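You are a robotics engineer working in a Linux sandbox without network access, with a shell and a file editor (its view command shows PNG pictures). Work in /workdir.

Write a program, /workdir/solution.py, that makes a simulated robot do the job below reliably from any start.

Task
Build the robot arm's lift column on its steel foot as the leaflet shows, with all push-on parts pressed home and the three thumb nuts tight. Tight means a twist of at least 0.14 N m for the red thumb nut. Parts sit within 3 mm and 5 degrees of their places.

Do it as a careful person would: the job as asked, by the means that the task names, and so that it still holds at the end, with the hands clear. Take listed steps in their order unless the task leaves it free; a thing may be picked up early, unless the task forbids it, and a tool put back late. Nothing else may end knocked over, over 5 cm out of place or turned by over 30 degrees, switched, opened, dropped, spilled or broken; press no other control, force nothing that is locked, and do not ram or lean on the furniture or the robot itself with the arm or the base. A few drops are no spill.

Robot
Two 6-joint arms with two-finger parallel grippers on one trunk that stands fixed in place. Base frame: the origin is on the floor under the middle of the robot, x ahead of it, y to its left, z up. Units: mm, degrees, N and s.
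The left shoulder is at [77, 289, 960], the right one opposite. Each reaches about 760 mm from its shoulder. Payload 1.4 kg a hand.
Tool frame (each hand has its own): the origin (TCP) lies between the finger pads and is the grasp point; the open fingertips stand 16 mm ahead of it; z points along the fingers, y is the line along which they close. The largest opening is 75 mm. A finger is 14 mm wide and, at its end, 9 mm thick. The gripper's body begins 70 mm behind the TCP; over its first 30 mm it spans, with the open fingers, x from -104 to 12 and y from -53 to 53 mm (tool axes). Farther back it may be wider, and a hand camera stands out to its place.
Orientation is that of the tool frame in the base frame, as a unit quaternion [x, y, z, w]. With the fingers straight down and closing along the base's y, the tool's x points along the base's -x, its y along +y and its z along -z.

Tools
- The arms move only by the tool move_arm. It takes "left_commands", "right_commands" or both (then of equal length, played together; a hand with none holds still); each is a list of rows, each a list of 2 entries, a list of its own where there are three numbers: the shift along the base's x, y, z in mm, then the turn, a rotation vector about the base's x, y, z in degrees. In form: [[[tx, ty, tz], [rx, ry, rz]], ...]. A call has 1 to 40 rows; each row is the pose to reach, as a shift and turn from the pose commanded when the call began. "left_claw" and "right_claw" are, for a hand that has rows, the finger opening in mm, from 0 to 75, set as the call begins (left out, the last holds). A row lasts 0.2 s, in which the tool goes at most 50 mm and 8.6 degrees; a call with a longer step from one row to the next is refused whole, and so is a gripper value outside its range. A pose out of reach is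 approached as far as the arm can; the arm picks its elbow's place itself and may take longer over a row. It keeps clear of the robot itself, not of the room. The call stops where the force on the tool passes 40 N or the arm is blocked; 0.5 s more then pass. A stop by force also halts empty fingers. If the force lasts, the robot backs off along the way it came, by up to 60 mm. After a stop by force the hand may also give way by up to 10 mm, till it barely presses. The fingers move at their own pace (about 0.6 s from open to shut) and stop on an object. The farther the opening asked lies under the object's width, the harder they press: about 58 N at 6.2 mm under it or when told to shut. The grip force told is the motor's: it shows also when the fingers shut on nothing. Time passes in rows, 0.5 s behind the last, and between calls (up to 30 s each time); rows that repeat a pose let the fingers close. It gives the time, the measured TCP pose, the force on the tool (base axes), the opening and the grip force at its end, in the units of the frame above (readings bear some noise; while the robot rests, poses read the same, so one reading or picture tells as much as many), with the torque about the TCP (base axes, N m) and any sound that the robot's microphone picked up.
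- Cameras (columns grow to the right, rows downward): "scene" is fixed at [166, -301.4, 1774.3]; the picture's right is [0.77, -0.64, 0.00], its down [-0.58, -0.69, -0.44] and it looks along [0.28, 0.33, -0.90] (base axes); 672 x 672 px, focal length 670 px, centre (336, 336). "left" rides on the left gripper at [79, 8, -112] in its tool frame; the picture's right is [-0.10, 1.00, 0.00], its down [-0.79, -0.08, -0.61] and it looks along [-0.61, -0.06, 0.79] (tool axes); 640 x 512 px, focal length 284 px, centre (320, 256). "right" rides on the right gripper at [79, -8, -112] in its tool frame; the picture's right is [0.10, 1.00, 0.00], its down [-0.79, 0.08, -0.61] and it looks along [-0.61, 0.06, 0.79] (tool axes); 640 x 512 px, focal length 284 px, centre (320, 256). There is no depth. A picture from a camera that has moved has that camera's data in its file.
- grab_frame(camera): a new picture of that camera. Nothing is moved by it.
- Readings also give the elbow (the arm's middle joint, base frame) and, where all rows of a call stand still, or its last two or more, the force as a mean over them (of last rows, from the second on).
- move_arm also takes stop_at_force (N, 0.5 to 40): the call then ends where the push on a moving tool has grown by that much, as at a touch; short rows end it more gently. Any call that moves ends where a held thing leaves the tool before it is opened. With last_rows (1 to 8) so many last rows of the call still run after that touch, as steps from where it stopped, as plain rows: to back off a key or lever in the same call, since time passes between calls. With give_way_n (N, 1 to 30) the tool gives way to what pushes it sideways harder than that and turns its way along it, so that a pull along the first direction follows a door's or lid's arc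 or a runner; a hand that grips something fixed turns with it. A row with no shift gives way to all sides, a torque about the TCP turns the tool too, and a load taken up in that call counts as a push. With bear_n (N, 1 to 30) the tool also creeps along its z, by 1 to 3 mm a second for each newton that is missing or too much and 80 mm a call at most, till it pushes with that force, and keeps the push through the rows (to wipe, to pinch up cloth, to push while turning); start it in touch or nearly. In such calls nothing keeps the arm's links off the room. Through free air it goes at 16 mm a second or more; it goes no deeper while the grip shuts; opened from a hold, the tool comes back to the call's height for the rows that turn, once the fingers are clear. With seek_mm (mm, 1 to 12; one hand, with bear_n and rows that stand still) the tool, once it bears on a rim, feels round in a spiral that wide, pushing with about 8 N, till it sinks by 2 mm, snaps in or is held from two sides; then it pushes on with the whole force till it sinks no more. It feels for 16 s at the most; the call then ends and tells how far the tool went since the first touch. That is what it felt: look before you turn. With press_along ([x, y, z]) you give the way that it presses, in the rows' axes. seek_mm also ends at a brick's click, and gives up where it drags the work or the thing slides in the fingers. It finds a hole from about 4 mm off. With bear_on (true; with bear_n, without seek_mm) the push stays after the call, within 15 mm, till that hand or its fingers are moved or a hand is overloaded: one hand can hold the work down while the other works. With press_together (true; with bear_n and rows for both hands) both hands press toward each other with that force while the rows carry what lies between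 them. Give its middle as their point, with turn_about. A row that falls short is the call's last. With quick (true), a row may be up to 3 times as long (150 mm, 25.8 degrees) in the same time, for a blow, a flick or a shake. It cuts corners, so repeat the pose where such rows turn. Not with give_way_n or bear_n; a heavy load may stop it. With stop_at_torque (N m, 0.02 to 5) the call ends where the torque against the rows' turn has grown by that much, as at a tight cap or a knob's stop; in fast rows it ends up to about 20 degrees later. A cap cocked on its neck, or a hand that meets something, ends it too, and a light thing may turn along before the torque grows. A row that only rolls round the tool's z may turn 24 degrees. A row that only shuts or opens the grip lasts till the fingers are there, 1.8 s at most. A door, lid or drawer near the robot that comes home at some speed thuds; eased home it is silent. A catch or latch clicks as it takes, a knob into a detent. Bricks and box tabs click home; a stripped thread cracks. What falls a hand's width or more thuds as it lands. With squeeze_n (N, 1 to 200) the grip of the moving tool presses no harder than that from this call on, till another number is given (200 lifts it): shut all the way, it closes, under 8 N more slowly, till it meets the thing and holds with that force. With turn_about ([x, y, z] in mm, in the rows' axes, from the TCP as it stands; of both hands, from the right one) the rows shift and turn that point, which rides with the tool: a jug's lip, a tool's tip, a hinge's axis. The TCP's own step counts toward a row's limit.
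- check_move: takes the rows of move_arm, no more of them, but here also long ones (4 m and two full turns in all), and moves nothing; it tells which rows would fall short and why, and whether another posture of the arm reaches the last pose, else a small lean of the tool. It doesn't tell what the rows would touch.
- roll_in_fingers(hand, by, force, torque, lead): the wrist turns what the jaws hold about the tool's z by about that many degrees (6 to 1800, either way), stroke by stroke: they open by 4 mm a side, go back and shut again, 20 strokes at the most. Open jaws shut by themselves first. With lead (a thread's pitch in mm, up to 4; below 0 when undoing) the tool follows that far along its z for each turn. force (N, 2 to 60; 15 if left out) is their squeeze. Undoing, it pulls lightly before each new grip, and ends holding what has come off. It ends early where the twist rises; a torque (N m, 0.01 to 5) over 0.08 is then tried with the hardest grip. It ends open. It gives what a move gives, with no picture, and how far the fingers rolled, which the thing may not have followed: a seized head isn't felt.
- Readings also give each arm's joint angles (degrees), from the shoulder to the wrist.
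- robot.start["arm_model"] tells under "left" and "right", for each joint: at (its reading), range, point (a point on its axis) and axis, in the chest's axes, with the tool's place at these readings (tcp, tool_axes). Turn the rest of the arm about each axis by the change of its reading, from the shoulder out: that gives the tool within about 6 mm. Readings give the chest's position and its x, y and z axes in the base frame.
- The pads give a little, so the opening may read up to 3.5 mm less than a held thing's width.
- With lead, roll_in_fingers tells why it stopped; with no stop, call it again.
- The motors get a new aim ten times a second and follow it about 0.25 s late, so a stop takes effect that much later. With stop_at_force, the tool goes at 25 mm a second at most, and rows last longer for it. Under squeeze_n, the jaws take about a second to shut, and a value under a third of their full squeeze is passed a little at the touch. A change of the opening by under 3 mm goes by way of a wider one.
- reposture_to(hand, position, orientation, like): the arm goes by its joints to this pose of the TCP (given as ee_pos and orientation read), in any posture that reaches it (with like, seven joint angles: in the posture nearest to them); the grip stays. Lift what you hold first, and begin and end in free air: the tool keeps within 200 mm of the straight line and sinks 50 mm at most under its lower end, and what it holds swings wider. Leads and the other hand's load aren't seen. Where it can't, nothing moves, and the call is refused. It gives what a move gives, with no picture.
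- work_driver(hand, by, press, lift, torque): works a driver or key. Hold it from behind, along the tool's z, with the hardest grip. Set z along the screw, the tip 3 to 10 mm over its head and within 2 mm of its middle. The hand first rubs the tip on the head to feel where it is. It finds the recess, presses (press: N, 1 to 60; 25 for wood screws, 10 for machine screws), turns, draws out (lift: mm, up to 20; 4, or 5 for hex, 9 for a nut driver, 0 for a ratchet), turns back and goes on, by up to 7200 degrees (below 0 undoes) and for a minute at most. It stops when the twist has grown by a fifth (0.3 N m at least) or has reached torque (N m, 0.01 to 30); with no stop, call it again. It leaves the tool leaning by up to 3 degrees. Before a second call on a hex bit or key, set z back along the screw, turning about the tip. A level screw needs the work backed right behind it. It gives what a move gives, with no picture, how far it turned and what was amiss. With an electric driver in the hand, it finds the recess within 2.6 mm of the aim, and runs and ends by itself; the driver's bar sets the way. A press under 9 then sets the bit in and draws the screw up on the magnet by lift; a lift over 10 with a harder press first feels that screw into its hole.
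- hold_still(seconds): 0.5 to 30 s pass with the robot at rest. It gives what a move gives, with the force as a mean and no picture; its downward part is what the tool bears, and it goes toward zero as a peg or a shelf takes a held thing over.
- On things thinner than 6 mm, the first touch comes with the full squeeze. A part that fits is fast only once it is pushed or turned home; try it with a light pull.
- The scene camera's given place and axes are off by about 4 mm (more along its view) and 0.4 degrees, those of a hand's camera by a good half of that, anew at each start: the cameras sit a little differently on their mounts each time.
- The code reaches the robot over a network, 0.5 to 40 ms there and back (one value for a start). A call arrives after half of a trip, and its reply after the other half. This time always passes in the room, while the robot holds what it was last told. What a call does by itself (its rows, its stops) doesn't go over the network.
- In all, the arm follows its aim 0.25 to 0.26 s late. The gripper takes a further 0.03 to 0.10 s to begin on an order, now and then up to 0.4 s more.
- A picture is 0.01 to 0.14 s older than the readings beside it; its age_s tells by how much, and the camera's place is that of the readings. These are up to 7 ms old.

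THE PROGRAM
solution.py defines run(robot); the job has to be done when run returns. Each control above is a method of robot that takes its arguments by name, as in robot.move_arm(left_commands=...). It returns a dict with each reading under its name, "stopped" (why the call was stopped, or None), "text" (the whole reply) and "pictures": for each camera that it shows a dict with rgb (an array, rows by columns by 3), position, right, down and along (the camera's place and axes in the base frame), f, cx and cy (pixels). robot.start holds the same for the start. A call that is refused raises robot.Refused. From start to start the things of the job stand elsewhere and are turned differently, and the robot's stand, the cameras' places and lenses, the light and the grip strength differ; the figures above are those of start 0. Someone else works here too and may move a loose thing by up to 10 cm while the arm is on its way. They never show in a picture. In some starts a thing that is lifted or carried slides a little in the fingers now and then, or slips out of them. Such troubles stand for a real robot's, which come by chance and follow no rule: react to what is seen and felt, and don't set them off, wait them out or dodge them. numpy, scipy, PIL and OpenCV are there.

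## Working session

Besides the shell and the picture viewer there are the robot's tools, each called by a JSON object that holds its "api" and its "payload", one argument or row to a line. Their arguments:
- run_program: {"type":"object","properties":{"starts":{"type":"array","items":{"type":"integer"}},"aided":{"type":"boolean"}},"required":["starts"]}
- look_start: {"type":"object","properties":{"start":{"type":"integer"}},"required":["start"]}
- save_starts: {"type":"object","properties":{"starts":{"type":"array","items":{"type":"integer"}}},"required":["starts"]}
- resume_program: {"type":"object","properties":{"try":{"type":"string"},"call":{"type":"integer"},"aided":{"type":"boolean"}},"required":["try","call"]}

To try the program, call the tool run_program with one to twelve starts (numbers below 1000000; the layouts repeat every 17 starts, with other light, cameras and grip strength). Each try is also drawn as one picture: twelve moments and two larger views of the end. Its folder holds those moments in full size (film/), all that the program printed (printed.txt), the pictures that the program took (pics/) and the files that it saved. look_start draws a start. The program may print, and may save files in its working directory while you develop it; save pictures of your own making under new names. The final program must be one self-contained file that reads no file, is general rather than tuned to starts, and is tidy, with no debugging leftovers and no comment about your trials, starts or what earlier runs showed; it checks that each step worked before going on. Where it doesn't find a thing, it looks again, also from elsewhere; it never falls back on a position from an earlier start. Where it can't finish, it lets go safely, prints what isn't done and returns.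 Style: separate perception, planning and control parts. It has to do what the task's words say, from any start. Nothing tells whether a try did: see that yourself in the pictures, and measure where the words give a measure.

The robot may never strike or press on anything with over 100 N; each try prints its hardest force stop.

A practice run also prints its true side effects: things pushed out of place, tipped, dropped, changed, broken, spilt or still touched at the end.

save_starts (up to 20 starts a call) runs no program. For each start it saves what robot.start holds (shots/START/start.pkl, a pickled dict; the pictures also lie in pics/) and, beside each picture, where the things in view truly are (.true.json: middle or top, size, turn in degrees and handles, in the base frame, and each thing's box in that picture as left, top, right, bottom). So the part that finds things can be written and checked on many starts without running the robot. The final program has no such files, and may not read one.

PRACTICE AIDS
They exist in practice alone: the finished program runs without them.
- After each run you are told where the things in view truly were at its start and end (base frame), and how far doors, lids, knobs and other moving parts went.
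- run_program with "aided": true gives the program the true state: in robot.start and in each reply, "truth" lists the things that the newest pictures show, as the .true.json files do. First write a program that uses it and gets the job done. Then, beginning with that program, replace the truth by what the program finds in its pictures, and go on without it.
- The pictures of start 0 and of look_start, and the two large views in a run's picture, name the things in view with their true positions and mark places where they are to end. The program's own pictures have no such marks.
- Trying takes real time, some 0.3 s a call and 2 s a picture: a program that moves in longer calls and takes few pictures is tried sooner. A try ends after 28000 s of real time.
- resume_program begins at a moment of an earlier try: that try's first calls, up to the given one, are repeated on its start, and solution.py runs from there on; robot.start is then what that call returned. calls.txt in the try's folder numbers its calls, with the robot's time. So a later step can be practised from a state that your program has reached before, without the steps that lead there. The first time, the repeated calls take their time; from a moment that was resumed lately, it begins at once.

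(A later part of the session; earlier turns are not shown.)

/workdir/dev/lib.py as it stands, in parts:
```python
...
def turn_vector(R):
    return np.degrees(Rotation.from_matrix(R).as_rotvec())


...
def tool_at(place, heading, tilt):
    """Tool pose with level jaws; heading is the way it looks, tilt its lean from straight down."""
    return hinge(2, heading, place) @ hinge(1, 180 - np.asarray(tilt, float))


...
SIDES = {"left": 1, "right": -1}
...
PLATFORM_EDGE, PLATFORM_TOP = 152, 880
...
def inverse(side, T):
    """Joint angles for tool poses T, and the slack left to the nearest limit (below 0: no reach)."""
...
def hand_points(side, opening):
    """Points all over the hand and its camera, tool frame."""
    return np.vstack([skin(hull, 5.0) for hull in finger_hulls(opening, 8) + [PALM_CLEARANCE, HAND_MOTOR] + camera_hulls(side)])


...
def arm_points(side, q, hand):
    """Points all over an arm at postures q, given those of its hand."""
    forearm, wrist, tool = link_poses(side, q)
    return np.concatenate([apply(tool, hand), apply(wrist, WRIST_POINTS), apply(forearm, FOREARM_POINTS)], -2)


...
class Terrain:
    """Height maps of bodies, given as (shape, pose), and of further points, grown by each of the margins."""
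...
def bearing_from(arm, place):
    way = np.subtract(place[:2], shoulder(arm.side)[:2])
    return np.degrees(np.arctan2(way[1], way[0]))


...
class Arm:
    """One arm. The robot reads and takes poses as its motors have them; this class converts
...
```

```bash
cd /workdir; cat src/70_arm.py src/75_hands.py src/80_survey.py src/85_fitter.py
```

```text
# ======================================================================================
# Control: the arms
# ======================================================================================

class Trouble(Exception):
    """A step didn't go as planned; it may be tried again."""


class Arm:
    """One arm. The robot reads and takes poses as its motors have them; this class converts
    between those and true poses by the calibrated errors."""

    def __init__(self, robot, name):
        self.robot, self.name, self.side = robot, name, SIDES[name]
        self.errors = np.zeros(len(ARM_ERROR_SPREAD))
        self.reply = robot.start
        self.aim = self.read_pose
        self.play = 0
        self.load = None
        self.sounds = []
        picture = robot.start["pictures"][name]
        self.read_mounts = [inv(self.read_pose) @ camera_pose(picture)]
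        self.seen_mount = fit_mount(picture, self.read_mounts[0], round(self.opening))[0]

    def reading(self, what):
        return np.array(self.reply[f"{self.name}_{what}"])

    @property
    def read_pose(self):
        return pose(self.reading("ee_pos"), Rotation.from_quat(self.reading("orientation")).as_matrix())

    @property
    def opening(self):
        return float(self.reading("grip_width"))

    @property
    def pose(self):
        return self.true_pose(inverse(self.side, self.read_pose)[0], self.play, self.errors)

    @property
    def posture(self):
        return inverse(self.side, self.pose)[0]

    @property
    def cargo(self):
        """Points all over what the hand holds, tool frame."""
        return None if self.load is None else apply(self.load[1], self.load[0].surface)

    def mount(self, errors=None):
        return nudge(self.seen_mount, (self.errors if errors is None else errors)[..., 12:])

    def base_error(self, errors):
        base = pose(shoulder(self.side))
        return nudge(base, errors[..., 6:12]) @ inv(base)

    def true_pose(self, motors, play, errors):
        links = motors + errors[..., :6] + sag(self.side, motors) - [BASE_PLAY * play, 0, 0, 0, 0, 0]
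        return self.base_error(errors) @ forward(self.side, links)

    def motors_for(self, T):
        links, slack = inverse(self.side, inv(self.base_error(self.errors)) @ T)
        motors = links - self.errors[:6] - sag(self.side, links)
        return motors, np.minimum(slack + 5, inverse(self.side, forward(self.side, motors))[1])

    def solve(self, T):
        """The postures for true poses, as the planner sees them, and the slack left at each."""
        q, slack = inverse(self.side, T)
        return q, np.minimum(slack + 1.5, self.motors_for(T)[1])

    def take(self, reply):
        """Notes the reply to a call. Tells why the call was cut short, if it was."""
        self.reply = reply
        self.sounds += [str(value) for key, value in reply.items() if value and ("sound" in key or "heard" in key)]
        short = [str(value) for key, value in reply.items() if "out of reach" in key]
        if reply["stopped"] or short:
            self.aim = self.read_pose
            return reply["stopped"] or short[0]
        return None

    def send(self, aims, claw=None, **options):
        """Runs through poses as the motors have them."""
        if claw is not None:
            options[f"{self.name}_claw"] = float(np.clip(claw, 0, OPEN))
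        while len(aims):
            turns = turn_vector(aims[:40, :3, :3] @ self.aim[:3, :3].T)
            n = max(1, np.argmax(np.r_[np.linalg.norm(turns, axis=1), 180] > 165))
            rows = np.stack([aims[:n, :3, 3] - self.aim[:3, 3], turns[:n]], 1)
            self.aim, aims = aims[n - 1], aims[n:]
            cut = self.take(self.robot.move_arm(**{f"{self.name}_commands": rows.round(3).tolist()}, **options))
            if cut:
                return cut
        return None

    def run(self, poses, pace=35.0, keep_lag=False, **options):
        """Follows true poses at up to pace mm a row, easing in and out. With keep_lag, the
        present distance between aim and reading is taken to last."""
        here, aim = inverse(self.side, self.read_pose)[0], inverse(self.side, self.aim)[0]
        motors = self.motors_for(poses)[0]
        held = here[0] - BASE_PLAY * self.play
        for row in motors:
            if abs(row[0] - held) > 0.03:
                self.play, held = np.sign(row[0] - held), row[0]
            row[0] += BASE_PLAY * self.play
        motors = np.vstack([aim, motors + keep_lag * (aim - here)])
        poses = forward(self.side, motors)
        shifts = np.linalg.norm(np.diff(poses[:, :3, 3], axis=0), axis=1)
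        turns = np.linalg.norm(turn_vector(poses[1:, :3, :3] @ np.swapaxes(poses[:-1, :3, :3], 1, 2)), axis=1)
        rows = np.r_[0, np.cumsum(np.maximum(shifts, 5 * turns) / pace + 1e-6)]
        n = int(rows[-1]) + 1
        marks = (np.arange(1, n + 1) if n < 3 else np.r_[np.arange(0.5, n), n]) / n * rows[-1]
        return self.send(forward(self.side, np.stack([np.interp(marks, rows, q) for q in motors.T], 1)), **options)

    def slide(self, T, pace=12.0, keep_lag=True, **options):
        """Goes straight to the true pose T."""
        return self.run(line(self.pose, T), pace, keep_lag, **options)

    def settle(self, T, within=0.5, tries=2):
        """Makes up for what the soft joints fell short of T."""
        for _ in range(tries):
            error = gap(self.pose, T)
            if np.linalg.norm(error[:3]) < within and np.linalg.norm(error[3:]) < 0.5:
                break
            self.slide(T, 6)

    def relax(self):
        """In free air, notes where the aim really is: a stop may have left it beside the reading."""
        if np.linalg.norm(self.read_pose[:3, 3] - self.aim[:3, 3]) > 4:
            self.aim = self.read_pose

    def jaws(self, opening, **options):
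        self.send(self.aim[None], opening, **options)

    def press(self, force, rows=6, **options):
        """Pushes straight down with so many newtons."""
        self.send(np.repeat(self.aim[None], rows, 0), bear_n=force, press_along=[0, 0, -1], **options)
        self.aim = self.read_pose

    def look(self):
        picture = self.robot.grab_frame(camera=self.name)["pictures"][self.name]
        view = View(picture, camera_pose(picture))
        view.arm, view.opening, view.play, view.read_camera = self, round(self.opening), self.play, view.camera
        if len(self.read_mounts) < 8:
            self.read_mounts.append(inv(self.read_pose) @ view.camera)
        return self.place_view(view)

    def place_view(self, view):
        """Sets a view's pose by the present calibration."""
        first = self.read_mounts[0]
        read_mount = nudge(first, np.mean([gap(first, other) for other in self.read_mounts], 0))
        view.joints = inverse(self.side, view.read_camera @ inv(read_mount))[0]
        view.set_tool(self.true_pose(view.joints, view.play, self.errors))
        return view
class Hands:
    """Both arms at the bench: moves that keep clear of what is on it, and of each other."""

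    def __init__(self, robot, arms, bench):
        self.robot, self.arms, self.bench = robot, arms, bench

    def partner(self, arm):
        return self.arms[arm is self.arms[0]]

    def terrain(self, arm, without=None):
        other = self.partner(arm)
        hand = hand_points(other.side, round(other.opening))[::3]
        hand = hand if other.load is None else np.vstack([hand, other.cargo])
        return self.bench.terrain(without, arm_points(other.side, other.posture, hand))

    def travel(self, arm, T, opening=None):
        """Takes the tool to T, and sets the opening on the way."""
        arm.relax()
        terrain, first = self.terrain(arm), arm.opening
        opening = None if opening is None or abs(opening - first) < 1 else opening
        last = first if opening is None else opening
        widest = max(first, last)
        out = way_out(terrain, arm, arm.pose, first, widest, arm.cargo)
        back = way_out(terrain, arm, T, last, widest, arm.cargo)[::-1]
        between = find_path(terrain, arm.side, out[-1], back[0], widest, arm.cargo)
        if between is None:
            raise Trouble("no free way")
        legs = [(out, 18), (between, 38), (back, 16)]
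        for part, claw in [(legs, None)] if opening is None else [(legs[:1], None), (legs[1:], opening)]:
            postures = np.vstack([leg for leg, _ in part])
            if len(postures) > 1:
                pace = np.concatenate([np.full(len(leg), pace) for leg, pace in part])
                cut = arm.run(forward(arm.side, postures), pace, claw=claw)
                if cut:
                    raise Trouble(f"the {arm.name} arm was stopped: {cut}")

    def park(self, arm):
        T = tool_at((270, 470 * arm.side, 1020), 39 * arm.side, 10)
        if np.linalg.norm(arm.pose[:3, 3] - T[:3, 3]) > 30:
            self.travel(arm, T, None if arm.load else OPEN)

    def observe(self, arm, kind, part, weights):
        """Brings the other arm to where it best sees a part; returns that arm, or None."""
        other = self.partner(arm)
        blockers = self.bench.blockers() + [(hand_shape(round(arm.opening), arm.side), arm.pose, 1.0)]
        T = vantage(self.terrain(other), other, kind, part, blockers, weights)
        if T is None:
            return None
        self.travel(other, T)
        return other
# ======================================================================================
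# Control: looking round
# ======================================================================================

OVERVIEW = [(400, 60), (330, 290), (600, 260), (600, 40), (330, -70)]
FOOT_VIEWS = [(45, 45, 280, 12, -15), (20, 25, 260, 12, 10), (-20, 25, 260, 5, -10), (-45, 45, 280, 12, 15), (80, 55, 290, 0, 0)]


class Scout:
    """Finds out where things are, and keeps the arms calibrated by them."""

    def __init__(self, hands):
        self.hands, self.bench, self.views = hands, hands.bench, []

    def look_from(self, arm, T):
        self.hands.park(self.hands.partner(arm))
        self.hands.travel(arm, T, OPEN)
        return arm.look()

    def look_at(self, target, swing=0, nearest=190, arms=None):
        """A view of target by the nearer arm that can give one, or None."""
        for arm in arms or sorted(self.hands.arms, key=lambda arm: -arm.side * target[1]):
            T = overlook(self.bench.terrain(), arm, np.array(target), nearest, swing)
            if T is not None:
                with suppress(Trouble):
                    return self.look_from(arm, T)
        return None

    def note(self, view, angle=3, reach=9, without=None):
        """Takes the sightings of the foot and of the known things from a view, and calibrates anew."""
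        bench = self.bench
        result = match_foot(view, bench.foot, angle, bench.built)
        if result.quality > 0.5 and result.edges > 250:
            sight(view, bench.stand, result.pose)
        for thing in bench.loose:
            others = bench.blockers(thing)
            if thing is not without and view.coarseness(thing.pose) < 1.6 and showing([view], thing.kind, thing.pose, others):
                result = locate(view, thing.kind, thing.pose, reach, 4, others)
                if result.quality > 0.62:
                    sight(view, thing, result.pose)
        self.views.append(view)

    def calibrate(self):
        calibrate(self.hands.arms, self.views)

    def find_foot(self):
        """Takes an overview from high up, and finds the foot in it."""
        views = []
        for swing in (0, 35, -35):
            fresh = [self.look_at((x, y * arm.side, TABLE), swing, arms=[arm]) for arm in self.hands.arms for x, y in OVERVIEW]
            views += filter(None, fresh)
            for view in filter(None, fresh):
                result = spot_foot(view)
                if result and result.quality > 0.55 and result.edges > 500:
                    self.bench.stand = Thing(STAND, hinge(2, yaw_of(result.pose), (*result.pose[:2, 3], TABLE)))
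                    self.bench.built = alone(FOOT)
                    return views
        raise Trouble("the foot can't be found")

    def survey(self):
        bench = self.bench
        overview = self.find_foot()
        for view in overview:
            self.note(view, 8)
        self.calibrate()
        self.map_surroundings(overview)
        wanted = {kind: len(kind.seats) for kind in ORDER}
        doubtful = self.adopt(detect(overview, wanted, bench.bodies(), bench.mat), SURE)
        self.keep_clear(doubtful, wanted)
        views = list(overview)
        for arm in self.hands.arms[::-1]:
            terrain, bearing = bench.terrain(), bearing_from(arm, bench.foot[:3, 3])
            for swing, *more in FOOT_VIEWS:
                T = viewpoint(arm, bench.foot[:3, 3] + [0, 0, 90], bearing + swing, *more)
                q, slack = arm.solve(T)
                if slack > 4 and arm_room(terrain, arm.side, q, OPEN)[0] > ROOMY:
                    with suppress(Trouble):
                        views.append(self.look_from(arm, T))
                        self.note(views[-1], 4, 14)
            self.calibrate()
        self.gather(wanted, views, doubtful)
        self.map_surroundings(overview)
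        bench.fixtures += [(CUP, raised(thing.pose, -SPINDLE.rest)) for thing in bench.loose if thing.kind is SPINDLE]
        for view in views:
            view.fade()

    def map_surroundings(self, views):
        self.bench.mat = find_mat(views)
        leaflet, self.beyond = find_surroundings(views, self.bench.mat)
        self.bench.fixtures, self.bench.unseen = [leaflet], [self.beyond]

    def missing(self, wanted):
        counts = {kind: count - sum(thing.kind is kind for thing in self.bench.loose) for kind, count in wanted.items()}
        return {kind: count for kind, count in counts.items() if count > 0}

    def adopt(self, things, least):
        """Takes the things of at least this quality as known, and returns the others."""
        for thing in (thing for thing in things if thing.quality >= least):
            self.bench.loose.append(thing)
            for view, T in thing.seen:
                sight(view, thing, T)
        self.calibrate()
        return [thing for thing in things if thing.quality < least]

    def keep_clear(self, doubtful, wanted):
        """Makes the arms keep clear of whatever may be one of the things that aren't known yet."""
        missing, table = self.missing(wanted), pose((0, 0, TABLE))
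        self.bench.unseen = [self.beyond] + [(thing.kind.shape, thing.pose) for thing in doubtful]
        self.bench.unseen += [(LOW_THINGS, table)] * bool(missing)
        if SPINDLE in missing and not any(thing.kind is SPINDLE for thing in doubtful):
            self.bench.unseen.append((LOW_THINGS, raised(table, 90)))

    def gather(self, wanted, views, doubtful=(), hints=()):
        """Looks on, from near and from several sides, till so many loose things of each kind are known."""
        bench = self.bench
        for attempt, (swing, least) in enumerate(((0, 0.72), (45, 0.62), (-45, 0.55), (0, 0.5))):
            missing = self.missing(wanted)
            if not missing:
                break
            self.keep_clear(doubtful, wanted)
            targets = [*hints, *(thing.pose for thing in doubtful)]
            allowed = open_ground(bench.bodies() + [(thing.kind.shape, thing.pose) for thing in doubtful], bench.mat)
            for kind, count in missing.items():
                if views and sum(thing.kind is kind and thing.quality > 0.58 for thing in doubtful) < count:
                    targets += colour_peaks(views, kind, count + 1, allowed)
            if attempt == 2:
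                targets += list(pose(grid(*(np.linspace(low + 50, high - 50, 4) for low, high in bench.mat.T), [TABLE])))
            fresh = []
            for T in sorted(targets, key=lambda T: T[1, 3]):
                if not any(view.coarseness(T) < 0.95 for view in showing(fresh, BUSH, T, bench.blockers())):
                    fresh += filter(None, [self.look_at(T[:3, 3], swing)])
            for view in fresh:
                self.note(view, 3, 12)
            self.calibrate()
            views += fresh
            doubtful = self.adopt(detect(views, missing, bench.bodies(), bench.mat), least)
        self.bench.unseen = [self.beyond]
# ======================================================================================
# Control: taking parts and putting them on
# ======================================================================================

class Fitter:
    """Takes parts from the table and fits them to the column."""

    def __init__(self, hands, scout):
        self.hands, self.scout, self.bench = hands, scout, hands.bench

    def pick(self, plan, thing):
        arm, kind, bench = plan.arm, thing.kind, self.bench
        self.hands.park(self.hands.partner(arm))
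        part = thing.pose @ hinge(2, plan.pick_turn)
        self.hands.travel(arm, raised(part @ plan.hold, LIFT), pick_opening(plan.grip))
        view = arm.look()
        found = locate(view, kind, part, 8, 6, bench.blockers(thing))
        log("pick fit", found.quality, found.edges, gap(part, found.pose)); keep("pick", [view], [(kind.name, found.pose)])  #dev
        if found.quality < 0.55:
            raise Missing(thing)
        T = found.pose @ plan.hold
        arm.run(np.array([raised(T, LIFT * 0.7), raised(T, 5), T]), 10, stop_at_force=12)
        if arm.reply["stopped"]:
            tell(arm, "TOUCH")  #dev
            if arm.pose[2, 3] > T[2, 3] + 5:
                raise Missing(thing)
            T = raised(T, arm.pose[2, 3] + 1.5 - T[2, 3])
        arm.settle(T)
        hold = inv(found.pose) @ arm.pose
        arm.jaws(0)
        tell(arm, "shut")  #dev
        if not -4.5 < arm.opening - plan.grip.width < 2.5 or arm.opening < 2:
            arm.jaws(pick_opening(plan.grip))
            raise Missing(thing)
        bench.loose.remove(thing)
        arm.load = (kind.shape, pose((0, -inv(hold)[1, 3] + inv(plan.hold)[1, 3], 0)) @ inv(hold))
        arm.slide(raised(arm.pose, LIFT), 12, False)

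    def set_down(self, plan, thing):
        arm = plan.arm
        T = plan.goal @ inv(arm.load[1])
        self.hands.travel(arm, raised(T, LIFT))
        arm.slide(raised(T, 5), 12, False)
        arm.slide(raised(T, -6), 2, False, stop_at_force=6)
        tell(arm, "set down")  #dev
        part = arm.pose @ arm.load[1]
        self.bench.loose.append(Thing(thing.kind, hinge(2, yaw_of(part), (*part[:2, 3], TABLE)), relays=thing.relays + 1))
        self.release(arm, pick_opening(plan.grip), LIFT)

    def release(self, arm, opening, rise):
        arm.jaws(opening)
        arm.load = None
        arm.slide(raised(arm.pose, rise), 12, False)

    def sense(self, arm, kind, focus):
        """Where the held part is, by the hand's own view of it and of the column."""
        view = arm.look()
        before = view.tool  #dev
        result = anchor(view, self.bench, focus, [(kind.shape, view.tool @ arm.load[1], 1.5)])
        held = fit_held([view], self.bench, kind, inv(arm.load[1]), view.tool @ arm.load[1])
        log("anchor", result.quality, result.edges, (view.tool - before)[:3, 3], "held", held.quality, held.edges, gap(view.tool @ arm.load[1], held.pose)); keep("sense", [view], [(kind.name, held.pose)])  #dev
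        if held.quality > 0.3:
            arm.load = (kind.shape, inv(view.tool) @ held.pose)
        return view.tool @ arm.load[1]

    def insert(self, plan, kind, seat):
        arm, goal = plan.arm, plan.goal
        self.hands.travel(arm, raised(goal @ inv(arm.load[1]), kind.entry + HOVER))
        for height in (5, 3):
            seen = self.sense(arm, kind, np.add(seat, [0, 0, kind.entry]))
            goal = goal if kind.symmetry else goal @ hinge(2, yaw_of(inv(goal) @ seen))
            log("off", gap(goal, seen))  #dev
            T = goal @ inv(seen) @ arm.pose
            arm.slide(raised(T, kind.entry + height), 6)
            arm.settle(raised(T, kind.entry + height), 0.4)
        arm.sounds.clear()

        def height():
            return arm.pose[2, 3] - T[2, 3]

        for attempt in range(4):
            arm.slide(raised(T, plan.drop - 1), 5, stop_at_force=6)
            tell(arm, f"down to {height():.1f}", T)  #dev
            if height() < plan.drop + 2.5 or arm.sounds:
                break
            arm.press(12, seek_mm=4)
            tell(arm, f"sought to {height():.1f}", T); log(arm.reply["text"][:400])  #dev
            T = pose([*(arm.pose - T)[:2, 3], 0]) @ T
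            if height() < plan.drop + 2.5 or arm.sounds:
                break
        if not plan.drop and not arm.sounds:
            arm.press(22, 10)
            tell(arm, f"pressed to {height():.1f}", T)  #dev
        seen = self.sense(arm, kind, seat)
        log("off", gap(goal, seen), "truth", truth_of(self.bench, arm.robot, kind))  #dev
        self.release(arm, plan.grip.width + RELEASE_SPARE, min(25, kind.entry + HOVER - plan.drop))
        view = arm.look()
        anchor(view, self.bench, seat, [(kind.shape, goal, 1.5)])
        log("seen at", height_on_column(view, self.bench, kind, goal), "truth", truth_of(self.bench, arm.robot, kind)); keep("done", [view], [(kind.name, goal)])  #dev
        self.bench.built.append((kind.shape, inv(self.bench.foot) @ goal))

    def fit_part(self, kind, seat):
        bench = self.bench
        for attempt in range(6):
            things = [thing for thing in bench.loose if thing.kind is kind]
            if not things:
                self.scout.gather({kind: 1}, [])
                continue
            plan, thing, direct = plan_transfer(bench, self.hands.arms, things, bench.foot @ pose(seat))
            if not thing:
                raise Trouble("out of reach")
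            log("plan", direct, plan.arm.name, "merit", plan.merit, "tilt", plan.tilt, "grip", plan.grip.point, plan.grip.width, "drop", plan.drop, "heading", wrap(yaw_of(plan.goal @ plan.hold) - 180))  #dev
            try:
                self.pick(plan, thing)
            except Missing:
                log("MISSING")  #dev
                bench.loose.remove(thing)
                self.scout.gather({kind: len(things)}, [], hints=[thing.pose])
                continue
            if direct:
                return self.insert(plan, kind, seat)
            self.set_down(plan, thing)


class Missing(Trouble):
    """A thing isn't where it was."""
```

```bash
cd /workdir/dev; cat build.py devkit.py exp7.py lg.py kv.py cfg.json; python lg.py 014_start44 | cut -c1-220 | tail -40
```

```text
import glob,sys
def source(pattern='/workdir/src/[0-9]*.py'):
    return '\n\n'.join(open(f).read().rstrip('\n')+'\n' for f in sorted(glob.glob(pattern)))
if __name__=='__main__':
    open('/workdir/dev/lib.py','w').write(source())
    if len(sys.argv)>1:
        extra='' if sys.argv[1]=='final' else ''.join('\n\n'+open(f'/workdir/dev/{n}.py').read() for n in sys.argv[1:])
        open('/workdir/solution.py','w').write(source()+extra)
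import sys, pickle, time, traceback, json
np.set_printoptions(precision=2,suppress=True,linewidth=190)
LEAF=Shape(prisms=[box(t*0.5,200,-215,215,0,t*0.866+12) for t in range(0,300,12)])
class Spy:
    def __init__(s,robot):
        s.robot=robot; s.start=robot.start; s.Refused=robot.Refused; s.n=0; s.clock=0; s.truth=robot.start.get('truth',[]); s.all=list(s.truth)
    def __getattr__(s,name):
        def call(**kw):
            s.n+=1; r=getattr(s.robot,name)(**kw); s.clock=r.get('clock',s.clock); s.last=r; s.truth=r.get('truth',s.truth); s.all+=r.get('truth',[]) if name=='grab_frame' else []
            return r
        return call
def truth_pose(t,oy=0): return hinge(2,t.get('yaw',0),(*t['centre'][:2],TABLE))@pose([0,oy,0])
def azimuth(side,p): return np.degrees(np.arctan2(p[1]-300*side,p[0]-60))
def draw(view,items,scale=3,crop=None,color=(255,0,255)):
    x0,y0,x1,y1=crop or (0,0,view.rgb.shape[1],view.rgb.shape[0])
    im=cv2.resize(view.rgb[y0:y1,x0:x1],None,fx=scale,fy=scale,interpolation=cv2.INTER_CUBIC)
    for i,(sh,T) in enumerate(items):
        _,uv,_=view.outline(alone(sh),T,[(a,b,0) for a,b in items[:i]+items[i+1:]])
        for u in uv: cv2.circle(im,(int(round(((u[0]-x0+.5)*scale-.5)*8)),int(round(((u[1]-y0+.5)*scale-.5)*8))),5,color if i==0 else (0,255,255),-1,cv2.LINE_AA,3)
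    return im
def around(view,p,half):
    u=np.round(view.project(np.array([p],float))[0]).astype(int); h,w=view.rgb.shape[:2]
    x=int(np.clip(u[0]-half,0,w-2*half)); y=int(np.clip(u[1]-half,0,h-2*half)); return (x,y,x+2*half,y+2*half)
NAMES={'stepper motor':(MOTOR,3.5),'orange carriage':(CARRIAGE,-7),'white top plate':(PLATE,-29),'blue micro servo':(SERVO,0),'limit switch module':(SWITCH,0),'red-sealed ball bearing':(BEARING,0),
 'black bump stop':(STOP,0),'blue shaft coupler':(COUPLER,0),'yellow pinion':(PINION,0),'flanged rod bearing':(BUSH,0),'threaded spindle':(SPINDLE,0),'purple hand wheel':(WHEEL,0),'red thumb nut':(NUT,0)}
KINDS={k.name:k for k in list(globals().values()) if isinstance(k,Kind)}
def truth_add(b,truth):
    for t in truth:
        if t['name'] in NAMES:
            k,oy=NAMES[t['name']]; T=raised(truth_pose(t,oy),4*(k is SPINDLE))
            if t['foot_top_z'][0]<750 and np.linalg.norm(T[:2,3]-b.foot[:2,3])>70 and not any(x.kind is k and np.linalg.norm(x.pose[:2,3]-T[:2,3])<10 for x in b.loose): b.loose.append(Thing(k,T))
def truth_bench(truth,b=None):
    tr={t['name']:t for t in truth}; b=b or Bench(); b.stand=Thing(STAND,truth_pose(tr['column foot'],-5)); b.built=alone(FOOT); sp=tr['threaded spindle']['centre']
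    b.unseen=[(LEAF,pose([sp[0]+66,sp[1]+60,TABLE])),(CUP,pose([sp[0],sp[1],TABLE])),(Shape(prisms=[box(0,900,-790,sp[1]-400,0,235)]),pose([0,0,TABLE]))]
    truth_add(b,truth); b.mat=np.array([[-290,-269],[250,379]])+sp[:2]; return b
import io
class Pk(pickle.Pickler):
    def persistent_id(s,o):
        if isinstance(o,Spy): return ('robot',)
        if isinstance(o,type) and o.__module__==Spy.__module__: return ('class',o.__name__)
        if isinstance(o,Kind): return ('kind',o.name)
        if isinstance(o,Shape):
            for k in KINDS.values():
                if k.shape is o: return ('shape',k.name)
            if o is FOOT: return ('foot',)
def save_state(path,obj):
    with open(path,'wb') as f: Pk(f).dump(obj)
def load_state(path,robot=None):
    class U(pickle.Unpickler):
        def persistent_load(s,p): return globals()[p[1]] if p[0]=='class' else robot if p[0]=='robot' else FOOT if p[0]=='foot' else KINDS[p[1]] if p[0]=='kind' else KINDS[p[1]].shape
    return U(open(path,'rb')).load()
def freeze(v):
    return dict(rgb=v.rgb,f=v.focal,centre=v.centre,camera=v.camera,tool=v.tool,opening=v.opening,side=v.arm.side)
def thaw(d):
    v=View(dict(rgb=d['rgb'],f=d['f'],cx=d['centre'][0]+.5,cy=d['centre'][1]+.5),d['camera'],[(hand_shape(d['opening']),d['tool'],1.2)]); v.tool=d['tool']; v.side=d['side']; v.opening=d['opening']; return v
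def report(b,T,stand,every=False):
    G=stand.pose@inv(b.foot); out=[]; tr=[(x.kind,G@x.pose) for x in b.loose]; ds=[]
    for t in T:
        d=[(np.linalg.norm(P[:2,3]-t.pose[:2,3]),wrap(yaw_of(P)-yaw_of(t.pose),360/max(k.symmetry,1))*bool(k.symmetry)) for k,P in tr if k is t.kind]
        d=min(d) if d else (-1,0); other=[k.name[:6] for k,P in tr if k is not t.kind and np.linalg.norm(P[:2,3]-t.pose[:2,3])<15]
        o=f'{t.kind.name[:4]} {t.quality*100:.0f}'+(f' {d[0]:.0f}' if 0<=d[0]<15 else ' ?' if t.kind in (NUT,WHEEL) and not other else f' FALSE{other}{t.pose[:2,3].round()}')+(f'/{d[1]:.0f}' if abs(d[1])>4 else '')
        if every or t.quality<SURE or 'F' in o or '/' in o: out.append(o)
        if 0<=d[0]<15: ds.append(d[0])
    print('  ',len(T),'; '.join(out),'| err',np.round(np.percentile(ds or [0],(50,100)),1))
    m=[(k.name,P[:2,3].round().tolist()) for k,P in tr if not any(t.kind is k and np.linalg.norm(P[:2,3]-t.pose[:2,3])<15 for t in T)]
    if m: print('   missed:',m)
KEPT=0
def keep(tag,views,items):
    global KEPT
    KEPT+=1
    pickle.dump(dict(tag=tag,views=[freeze(v) for v in views],items=[(n,T) for n,T in items]),open(f'k{KEPT:03d}_{tag}.pkl','wb')); print(f'  k{KEPT}')
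def fmt(x):
    if isinstance(x,(float,np.floating)): return f'{x:.2f}' if abs(x)<2 else f'{x:.1f}'
    if isinstance(x,np.ndarray): return '['+' '.join(f'{v:.1f}' for v in x.ravel())+']'
    if isinstance(x,(tuple,list)): return '('+','.join(map(fmt,x))+')'
    return str(x)
def log(*a): print(' ',*map(fmt,a))
def tell(arm,tag='',T=None):
    log(tag,f'c{arm.robot.n}',*([] if T is None else ['d',(arm.pose-T)[:2,3]]),'F',arm.reading('contact_force'),'w',arm.opening,str(arm.reply['stopped'] or '')[:50],*arm.sounds)
def truth_of(b,robot,kind):
    out=[]; F=[t for t in robot.all if t['name']=='column foot']
    if not F: return out
    foot=truth_pose(F[-1],-5)
    for t in robot.truth:
        if t['name'] in NAMES and NAMES[t['name']][0] is kind and np.linalg.norm(np.array(t['centre'][:2])-foot[:2,3])<85:
            out.append((apply(inv(foot),[truth_pose(t,NAMES[t['name']][1])[:3,3]])[0][:2],np.array(t['foot_top_z'])-TABLE,round(wrap(t['yaw']-F[-1]['yaw'])),t['tilt']))
    return out
STEPS=[(k,s) for k in ORDER for s in k.seats]
def run(robot):
    sys.stdout=open('log.txt','w',buffering=1); robot=Spy(robot)
    cfg=json.load(open('/workdir/dev/cfg.json'))
    try:
        if cfg.get('state'):
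            S,robot.n=load_state(cfg['state'],robot); H=S.hands
            for a in H.arms: a.reply=robot.start if 'left_ee_pos' in robot.start else a.reply; a.sounds=[]
        else:
            H=Hands(robot,[Arm(robot,h) for h in SIDES],Bench()); S=Scout(H); S.survey()
            if robot.all: report(truth_bench(robot.all),H.bench.loose,H.bench.stand)
        F=Fitter(H,S)
        for i in range(*cfg['steps']):
            kind,seat=STEPS[i]; save_state(f'state{i}.pkl',(S,robot.n)); print('==',i,kind.name,seat,'call',robot.n,'t',robot.clock,'cpu',round(time.process_time()))
            F.fit_part(kind,seat)
            for v in S.views: v.fade()
        save_state(f'state{i+1}.pkl',(S,robot.n)); print('== end call',robot.n)
    except Exception: traceback.print_exc(file=sys.stdout)
import sys,re
lo,hi=(int(sys.argv[2]),int(sys.argv[3])) if len(sys.argv)>3 else (-1,99); on=lo<0; skip=sys.argv[4] if len(sys.argv)>4 else '^$'
out=''
for l in open(f'/workdir/runs/{sys.argv[1]}/log.txt'):
    l=re.sub(r' +',' ',l.rstrip()).replace('-0.0','0').replace('.0 ',' ').replace('.0]',']')
    m=re.match(r'== (\d+)',l)
    if m: on=lo<=int(m[1])<=hi
    if not on or re.search(skip,l): continue
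    out+=l if re.match(r' k\d+$',l) else '\n'+l[:230]
print(out.strip())
from lib import *
from mont import montage
import glob
exec(open('devkit.py').read())
def kept(run,n):
    d=pickle.load(open(glob.glob(f'../runs/{run}/k{n:03d}_*.pkl')[0],'rb')); return [thaw(v) for v in d['views']],[(KINDS[a].shape,T) for a,T in d['items']]
if __name__=='__main__':
    run=sys.argv[1]; half=int(sys.argv[2]); scale=float(sys.argv[3]); over=sys.argv[4]=='o'; ims=[]; lab=[]
    for n in sys.argv[5:]:
        V,items=kept(run,int(n.split(':')[0]))
        for j,v in enumerate(V):
            if ':' in n and j!=int(n.split(':')[1]): continue
            crop=around(v,apply(items[0][1],[(0,0,10)])[0],half) if half else None
            ims.append(draw(v,items if over else [],scale,crop)); lab.append(f'{n}/{j}')
    montage(ims,min(len(ims),max(1,int(1500//ims[0].shape[1]))),'../tmp/a.png',lab)
{"steps":[0,7]}
left_gripper_force: 58.4
left_joint angles: [63.0, 26.7, 0.0, 135.0, -24.1, 142.0, 45]
left_elbow: [123.0, 176.1, 1196]
left hand out of reach, approached as far as
 down to 7.7 c55 d [2.7 0.5] F [-0.3 -0.1 2.3] w 4.1 stopped in row 5 (left hand): the force on the too
 sought to 3.2 c56 d [-7 2.5] F [2.5 2.1 12] w 4.1
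 clock: 173.0
left_ee_pos: [327.1, 10.0, 810.5]
left_orientation: [073, 0.827, 039, 0.556]
left_contact_force: [2.5, 2.1, 12]
left_mean force: [-0.2, 1.25, 7.38]
left_wrist_torque: [-0.14, 0.04, 04]
left_grip_width: 4.1
left_gripper_force: 58.2
left_joint angles: [65.6, 28.8, 0.0, 137.9, -31.0, 148.1, 50.1]
left_elbow: [120.7, 163.7, 1192]
right_ee_pos: [267.0, -468.4, 1017.5]
right_or
 pressed to -1.5 c57 d [4.9 1.5] F [-3.8 5.2 20] w 4.1
 anchor 0.65 476 [2.8 1.9 3.6] held 0.64 98 [-0.6 -4.2 -1.6 -6.3 0.3 -0.4] k4
 off [5.5 13.5 6.7 10.2 -11.6 9.6] truth (([1.7 0.5],[11 82],5,13))
 seen at (-0.39,0.00) truth (([-4 -1.5],[9 83],0,28)) k5
== 1 limit switch (0, -52, 56) call 61 t 177.8 cpu 40
 plan True right merit 28.9 tilt 24 grip (0,0,12.5) 6.9 drop 0 heading 90.3
Traceback (most recent call last):
 File "solution.py", line 1908, in run
 F.fit_part(kind,seat)
 ~~~~~~~~~~^^^^^^^^^^^
 File "solution.py", line 1790, in fit_part
 self.pick(plan, thing)
 ~~~~~~~~~^^^^^^^^^^^^^
 File "solution.py", line 1689, in pick
 self.hands.park(self.hands.partner(arm))
 ~~~~~~~~~~~~~~~^^^^^^^^^^^^^^^^^^^^^^^^^
 File "solution.py", line 1525, in park
 self.travel(arm, T, None if arm.load else OPEN)
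 ~~~~~~~~~~~^^^^^^^^^^^^^^^^^^^^^^^^^^^^^^^^^^^^
 File "solution.py", line 1520, in travel
 raise Trouble(f"the {arm.name} arm was stopped: {cut}")
<run_path>.Trouble: the left arm was stopped: row 1 (row 1: the arm would meet the robot's body; short by 7 mm and 0 degrees)
```

```bash
cd /workdir/dev; python lg.py 014_start44 | cut -c1-200 | head -30; echo; python lg.py 014_start46 | cut -c1-200; ls ../runs/014_start44 ../runs/014_start44/film ../tmp | head -120
```

```text
19 | err [0.5 1.6]
== 0 stepper motor (0, 0, 8) call 33 t 75 cpu 35
 plan True left merit 26 tilt 56 grip (0,0,42) 4.6 drop 0 heading 0.29
 pick fit 0.73 394 [1 -0.6 -1.5 0 0.3 0.4] k1
 shut c38 F [-0.1 0.7 0.4] w 4.1
 anchor 0.66 543 [-0.3 0.3 -0.7] held 0.63 270 [-0.1 3.5 -0.3 0.3 0.2 -0.3] k2
 off [0.4 6 24.7 1.2 0.6 -0.7]
 anchor 0.68 547 [0.4 0.8 -1.1] held 0.63 249 [-0.4 0.2 0.1 0.5 0.2 1.7] k3
 off [-1.4 0.4 15.2 0.2 0.3 2.2]
 down to 10.1 c49 d [2.8 -3.2] F [-1.9 1.2 1.1] w 4.1 stopped in row 4 (left hand): the force on the too
 sought to 6.1 c50 d [1.9 -1.3] F [-2.4 1 8] w 4.1
 clock: 118.0
left_ee_pos: [334.3, 7.9, 813.6]
left_orientation: [003, 0.865, 023, 0.501]
left_contact_force: [-2.4, 1.0, 8]
left_mean force: [-1.94, 1.14, 6.63]
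left_wrist_torque: [-0.15, 0.06, 06]
left_grip_width: 4.1
left_gripper_force: 58.7
left_joint angles: [61.9, 25.3, 0.0, 134.4, -21.2, 138.5, 43]
left_elbow: [122.6, 183.2, 1198.9]
left hand out of reach, approached as far as t
 down to 7.9 c51 d [0.1 -1.7] F [-0.6 0 2.8] w 4.1 stopped in row 3 (left hand): the force on the too
 sought to 4.3 c52 d [-2.1 -0.4] F [-3.6 2.8 11.9] w 4.1
 clock: 136.1
left_ee_pos: [333.3, 8.7, 811.8]
left_orientation: [032, 0.847, 033, 0.529]
left_contact_force: [-3.6, 2.8, 11.9]
left_mean force: [-1.87, 1.88, 7.2]
left_wrist_torque: [-0.19, 0.14, 03]

19 | err [1.1 1.9]
== 0 stepper motor (0, 0, 8) call 32 t 79.3 cpu 37
 plan False left merit 20.3 tilt 16 grip (0,-13,24) 42 drop 0 heading -110.0
 pick fit 0.82 401 [-1 1.2 -0.1 0.2 -0.2 0.2] k1
 shut c38 F [3.4 -2 1.3] w 41.8
 set down c42 F [-0.8 1 0.1] w 41.8 stopped in row 7 (left hand): the force on the too
 plan True left merit 25.5 tilt -21 grip (0,-4,25) 42 drop 0 heading 0.96
 pick fit 0.89 331 [-0.5 -4 0.5 0 0 -0.6] k2
 shut c51 F [-4 0.9 0.7] w 41.6
Traceback (most recent call last):
 File "solution.py", line 1908, in run
 F.fit_part(kind,seat)
 ~~~~~~~~~~^^^^^^^^^^^
 File "solution.py", line 1797, in fit_part
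 return self.insert(plan, kind, seat)
 ~~~~~~~~~~~^^^^^^^^^^^^^^^^^^
 File "solution.py", line 1744, in insert
 self.hands.travel(arm, raised(goal @ inv(arm.load[1]), kind.entry + HOVER))
 ~~~~~~~~~~~~~~~~~^^^^^^^^^^^^^^^^^^^^^^^^^^^^^^^^^^^^^^^^^^^^^^^^^^^^^^^^^^
 File "solution.py", line 1512, in travel
 raise Trouble("no free way")
<run_path>.Trouble: no free way
../runs/014_start44:
calls.txt
film
film.png
k001_pick.pkl
k002_sense.pkl
k003_sense.pkl
k004_sense.pkl
k005_done.pkl
log.txt
pics
printed.txt
solution.py
state0.pkl
state1.pkl

../runs/014_start44/film:
00_0s.png
01_12s.png
02_18s.png
03_31s.png
04_57s.png
05_72s.png
06_84s.png
07_95s.png
08_101s.png
09_136s.png
10_155s.png
11_182s.png

../tmp:
a.png
a.txt
b.png
c.png
cal_003_1.pkl
cal_003_13.pkl
cal_003_4.pkl
err6_0.pkl
err6_11.pkl
err6_2.pkl
err6_3.pkl
err6_5.pkl
err6_9.pkl
l.png
o1.txt
o2.txt
sight6.pkl
```

View /workdir/start0/pics/000_scene.png

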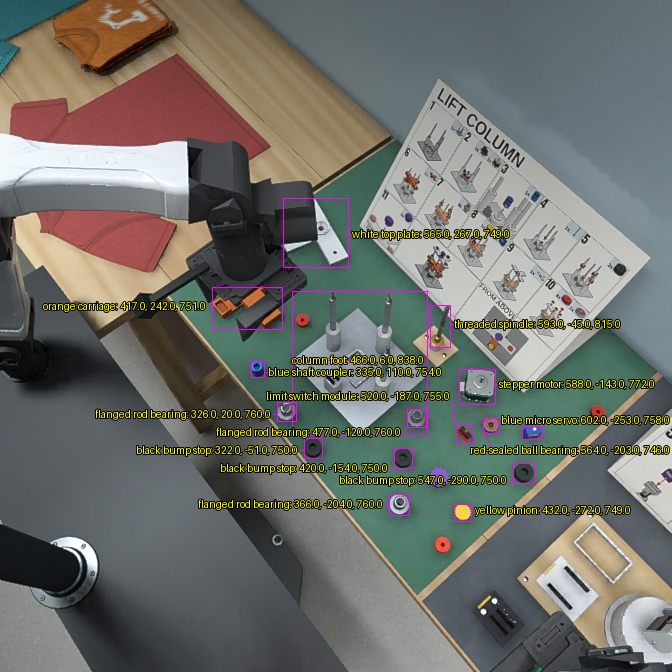

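View /workdir/tmp/l.png

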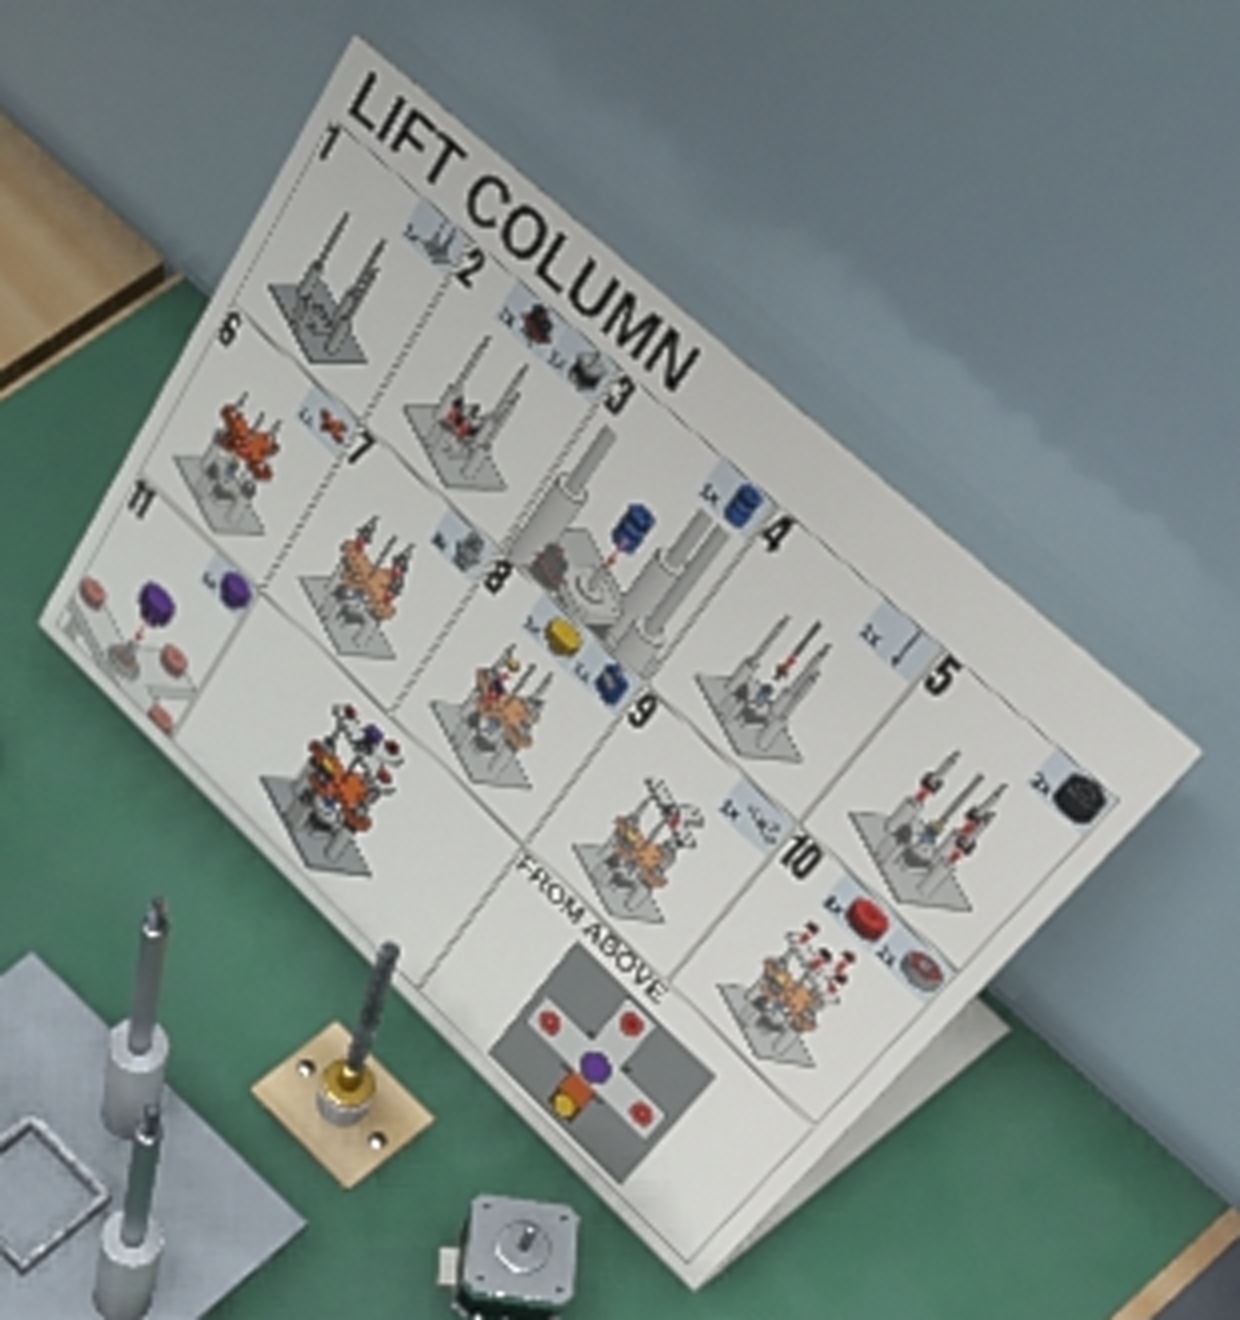

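View /workdir/runs/014_start44/film.png

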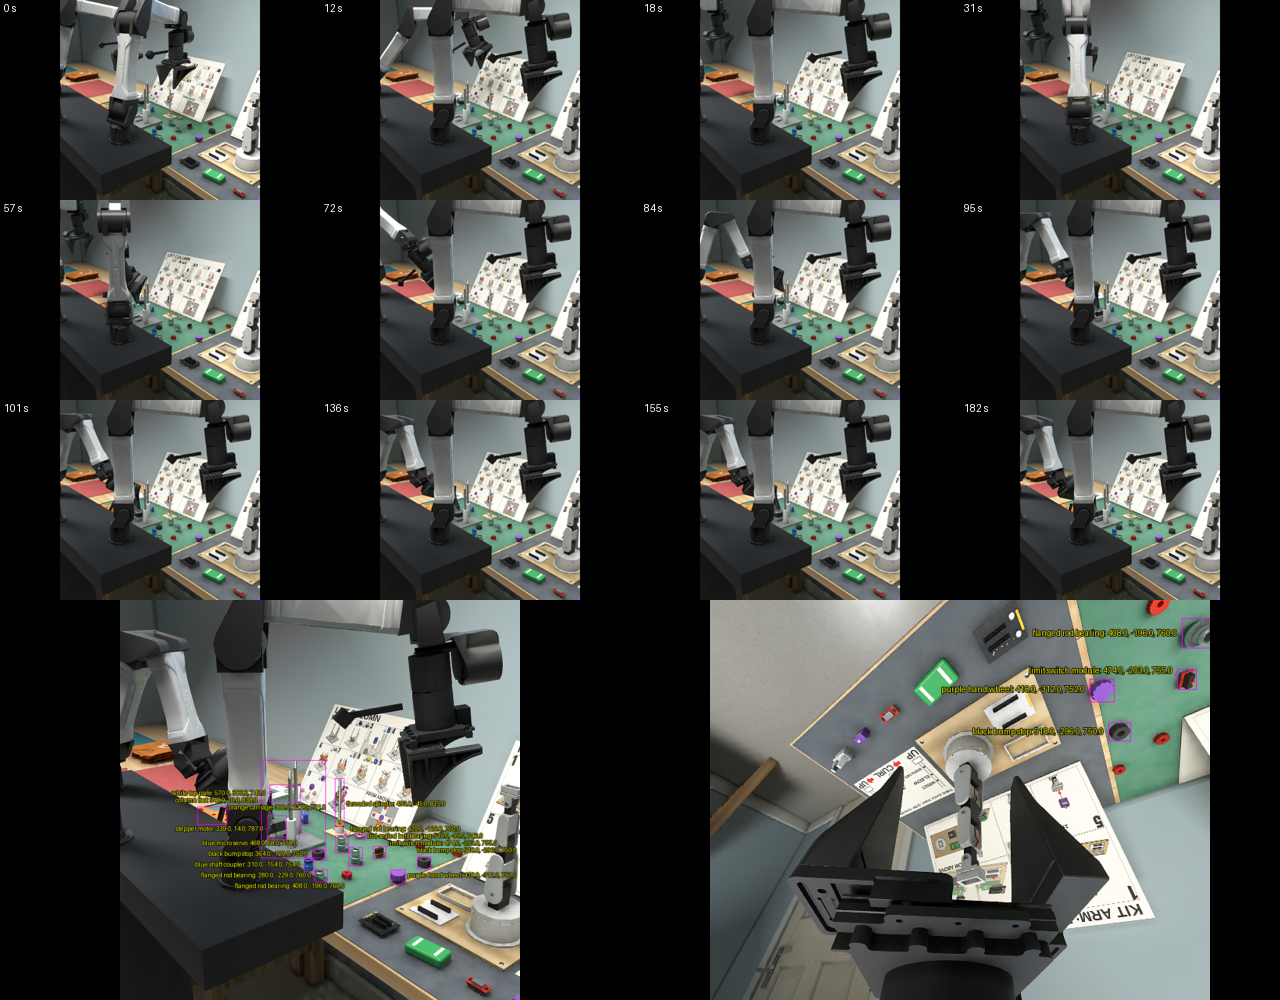

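```bash
cd /workdir/dev; ls ../shots | tr '\n' ' '; ls ../shots/0 ../shots/0/pics; cat t8.py | head -50; tail -5 ../runs/014_start44/calls.txt | cut -c1-400; grep -n "out of reach" ../runs/014_start44/log.txt | cut -c1-300
```

```text
0 1 10 11 12 13 14 15 16 2 3 4 5 6 7 8 9 ../shots/0:
pics
start.pkl

../shots/0/pics:
000_left.json
000_left.png
000_left.true.json
000_right.json
000_right.png
000_right.true.json
000_scene.json
000_scene.png
000_scene.true.json
from lib import *
exec(open('devkit.py').read())
for s in map(int,sys.argv[1:]):
    d=pickle.load(open(f'../shots/{s}/start.pkl','rb')); R=type('R',(),{'start':d}); arms=[Arm(R,h) for h in SIDES]
    b=truth_bench(json.load(open(f'../shots/{s}/pics/000_scene.true.json'))['things']); print('S',s,end=' '); t0=time.time()
    b.trodden=np.vstack([b.trodden]+[t.pose[:3,3] for t in b.loose])
    for kind in ORDER:
        for seat in kind.seats:
            things=[t for t in b.loose if t.kind is kind]
            if not things: things=[Thing(kind,pose([350,-200,TABLE]))]; b.loose+=things
            for n in range(3):
                p,th,direct=plan_transfer(b,arms,things,b.foot@pose(seat))
                if direct: break
                th.pose=p.goal; th.relays+=1
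            if not th: print(kind.name[:8],'NONE;',end=' ')
            elif n or p.merit<24 or p.drop>30: print(f'{kind.name[:8]} {"R"*n} m{p.merit:.0f} t{p.tilt} d{p.drop};',end=' ')
            b.loose.remove(th or things[0])
            b.built.append((kind.shape,pose(seat)))
    print(' time',round(time.time()-t0),flush=True)
58 175.6 s grab_frame
59 176.9 s move_arm
60 177.8 s move_arm
61 177.9 s grab_frame
62 182.1 s move_arm
25:left hand out of reach, approached as far as t
38:left hand out of reach, approached as far as t
51:left hand out of reach, approached as far as 
```

```bash
cd /workdir/dev; cat > exp8.py <<'EOF'
def run(robot):
    sys.stdout=open('log.txt','w',buffering=1)
    arms=[Arm(robot,h) for h in SIDES]; rng=np.random.default_rng(1); out=[]
    terrain=Terrain([])
    while len(out)<260:
        arm=arms[0]
        p=np.array([rng.uniform(230,400),rng.uniform(-80,330),rng.uniform(760,900)])
        T=tool_at(p,bearing_from(arm,p)+rng.uniform(-70,70),rng.uniform(-10,58))
        q,slack=inverse(1,T)
        if slack<3: continue
        P=arm_points(1,q,hand_points(1,75))
        d=np.hypot((P[:,0]-PLATFORM_EDGE).clip(0),(P[:,2]-PLATFORM_TOP).clip(0)).min()
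        if d>60 or d<1: continue
        rows=[[(T[:3,3]-arm.aim[:3,3]).tolist(),turn_vector(T[:3,:3]@arm.aim[:3,:3].T).tolist()]]
        r=robot.check_move(left_commands=rows)
        out.append((T,r['text']))
    pickle.dump(out,open('chk.pkl','wb'))
EOF
python build.py devkit exp8
```

```text
(no output)
```

{"api": "run_program", "payload": {
  "starts": [10]
}}

```text
start 10: the program ran to its end; ended at 7 s after 260 calls; force stops 0; side effects: none; picture: runs/015_start10/film.png
truly, at the start (base frame, mm): column foot middle [348.0, 10.0, 838.0], turned -90.0 degrees; stepper motor middle [481.0, 181.0, 772.0], turned -96.0 degrees; orange carriage middle [300.0, 227.0, 751.0], turned -79.0 degrees; blue micro servo middle [468.0, 68.0, 758.0], turned 80.0 degrees; white top plate middle [570.0, 306.0, 749.0], turned 4.0 degrees; red-sealed ball bearing middle [516.0, -95.0, 746.0], turned 104.0 degrees; black bump stop middle [422.0, 180.0, 750.0], turned -178.0 degrees; flanged rod bearing middle [429.0, -126.0, 760.0], turned 47.0 degrees; black bump stop middle [364.0, -120.0, 750.0], turned 176.0 degrees; flanged rod bearing middle [408.0, -196.0, 760.0], turned 87.0 degrees; black bump stop middle [518.0, -296.0, 750.0], turned 144.0 degrees; flanged rod bearing middle [280.0, -229.0, 760.0], turned -116.0 degrees; blue shaft coupler middle [310.0, -154.0, 754.0], turned 158.0 degrees; threaded spindle middle [493.0, -45.0, 815.0], turned -90.0 degrees; limit switch module middle [474.0, -203.0, 755.0], turned -8.0 degrees; yellow pinion middle [239.0, -73.0, 749.0], turned 36.0 degrees
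truly, at the end (base frame, mm): column foot middle [348.0, 10.0, 838.0], turned -90.0 degrees; stepper motor middle [481.0, 181.0, 772.0], turned -96.0 degrees; orange carriage middle [300.0, 227.0, 751.0], turned -79.0 degrees; blue micro servo middle [468.0, 68.0, 758.0], turned 80.0 degrees; white top plate middle [570.0, 306.0, 749.0], turned 4.0 degrees; red-sealed ball bearing middle [516.0, -95.0, 746.0], turned 104.0 degrees; black bump stop middle [422.0, 180.0, 750.0], turned -178.0 degrees; flanged rod bearing middle [429.0, -126.0, 760.0], turned 47.0 degrees; black bump stop middle [364.0, -120.0, 750.0], turned 176.0 degrees; flanged rod bearing middle [408.0, -196.0, 760.0], turned 87.0 degrees; black bump stop middle [518.0, -296.0, 750.0], turned 144.0 degrees; flanged rod bearing middle [280.0, -229.0, 760.0], turned -116.0 degrees; blue shaft coupler middle [310.0, -154.0, 754.0], turned 158.0 degrees; threaded spindle middle [493.0, -45.0, 815.0], turned -90.0 degrees; limit switch module middle [474.0, -203.0, 755.0], turned -8.0 degrees; yellow pinion middle [239.0, -73.0, 749.0], turned 36.0 degrees
```

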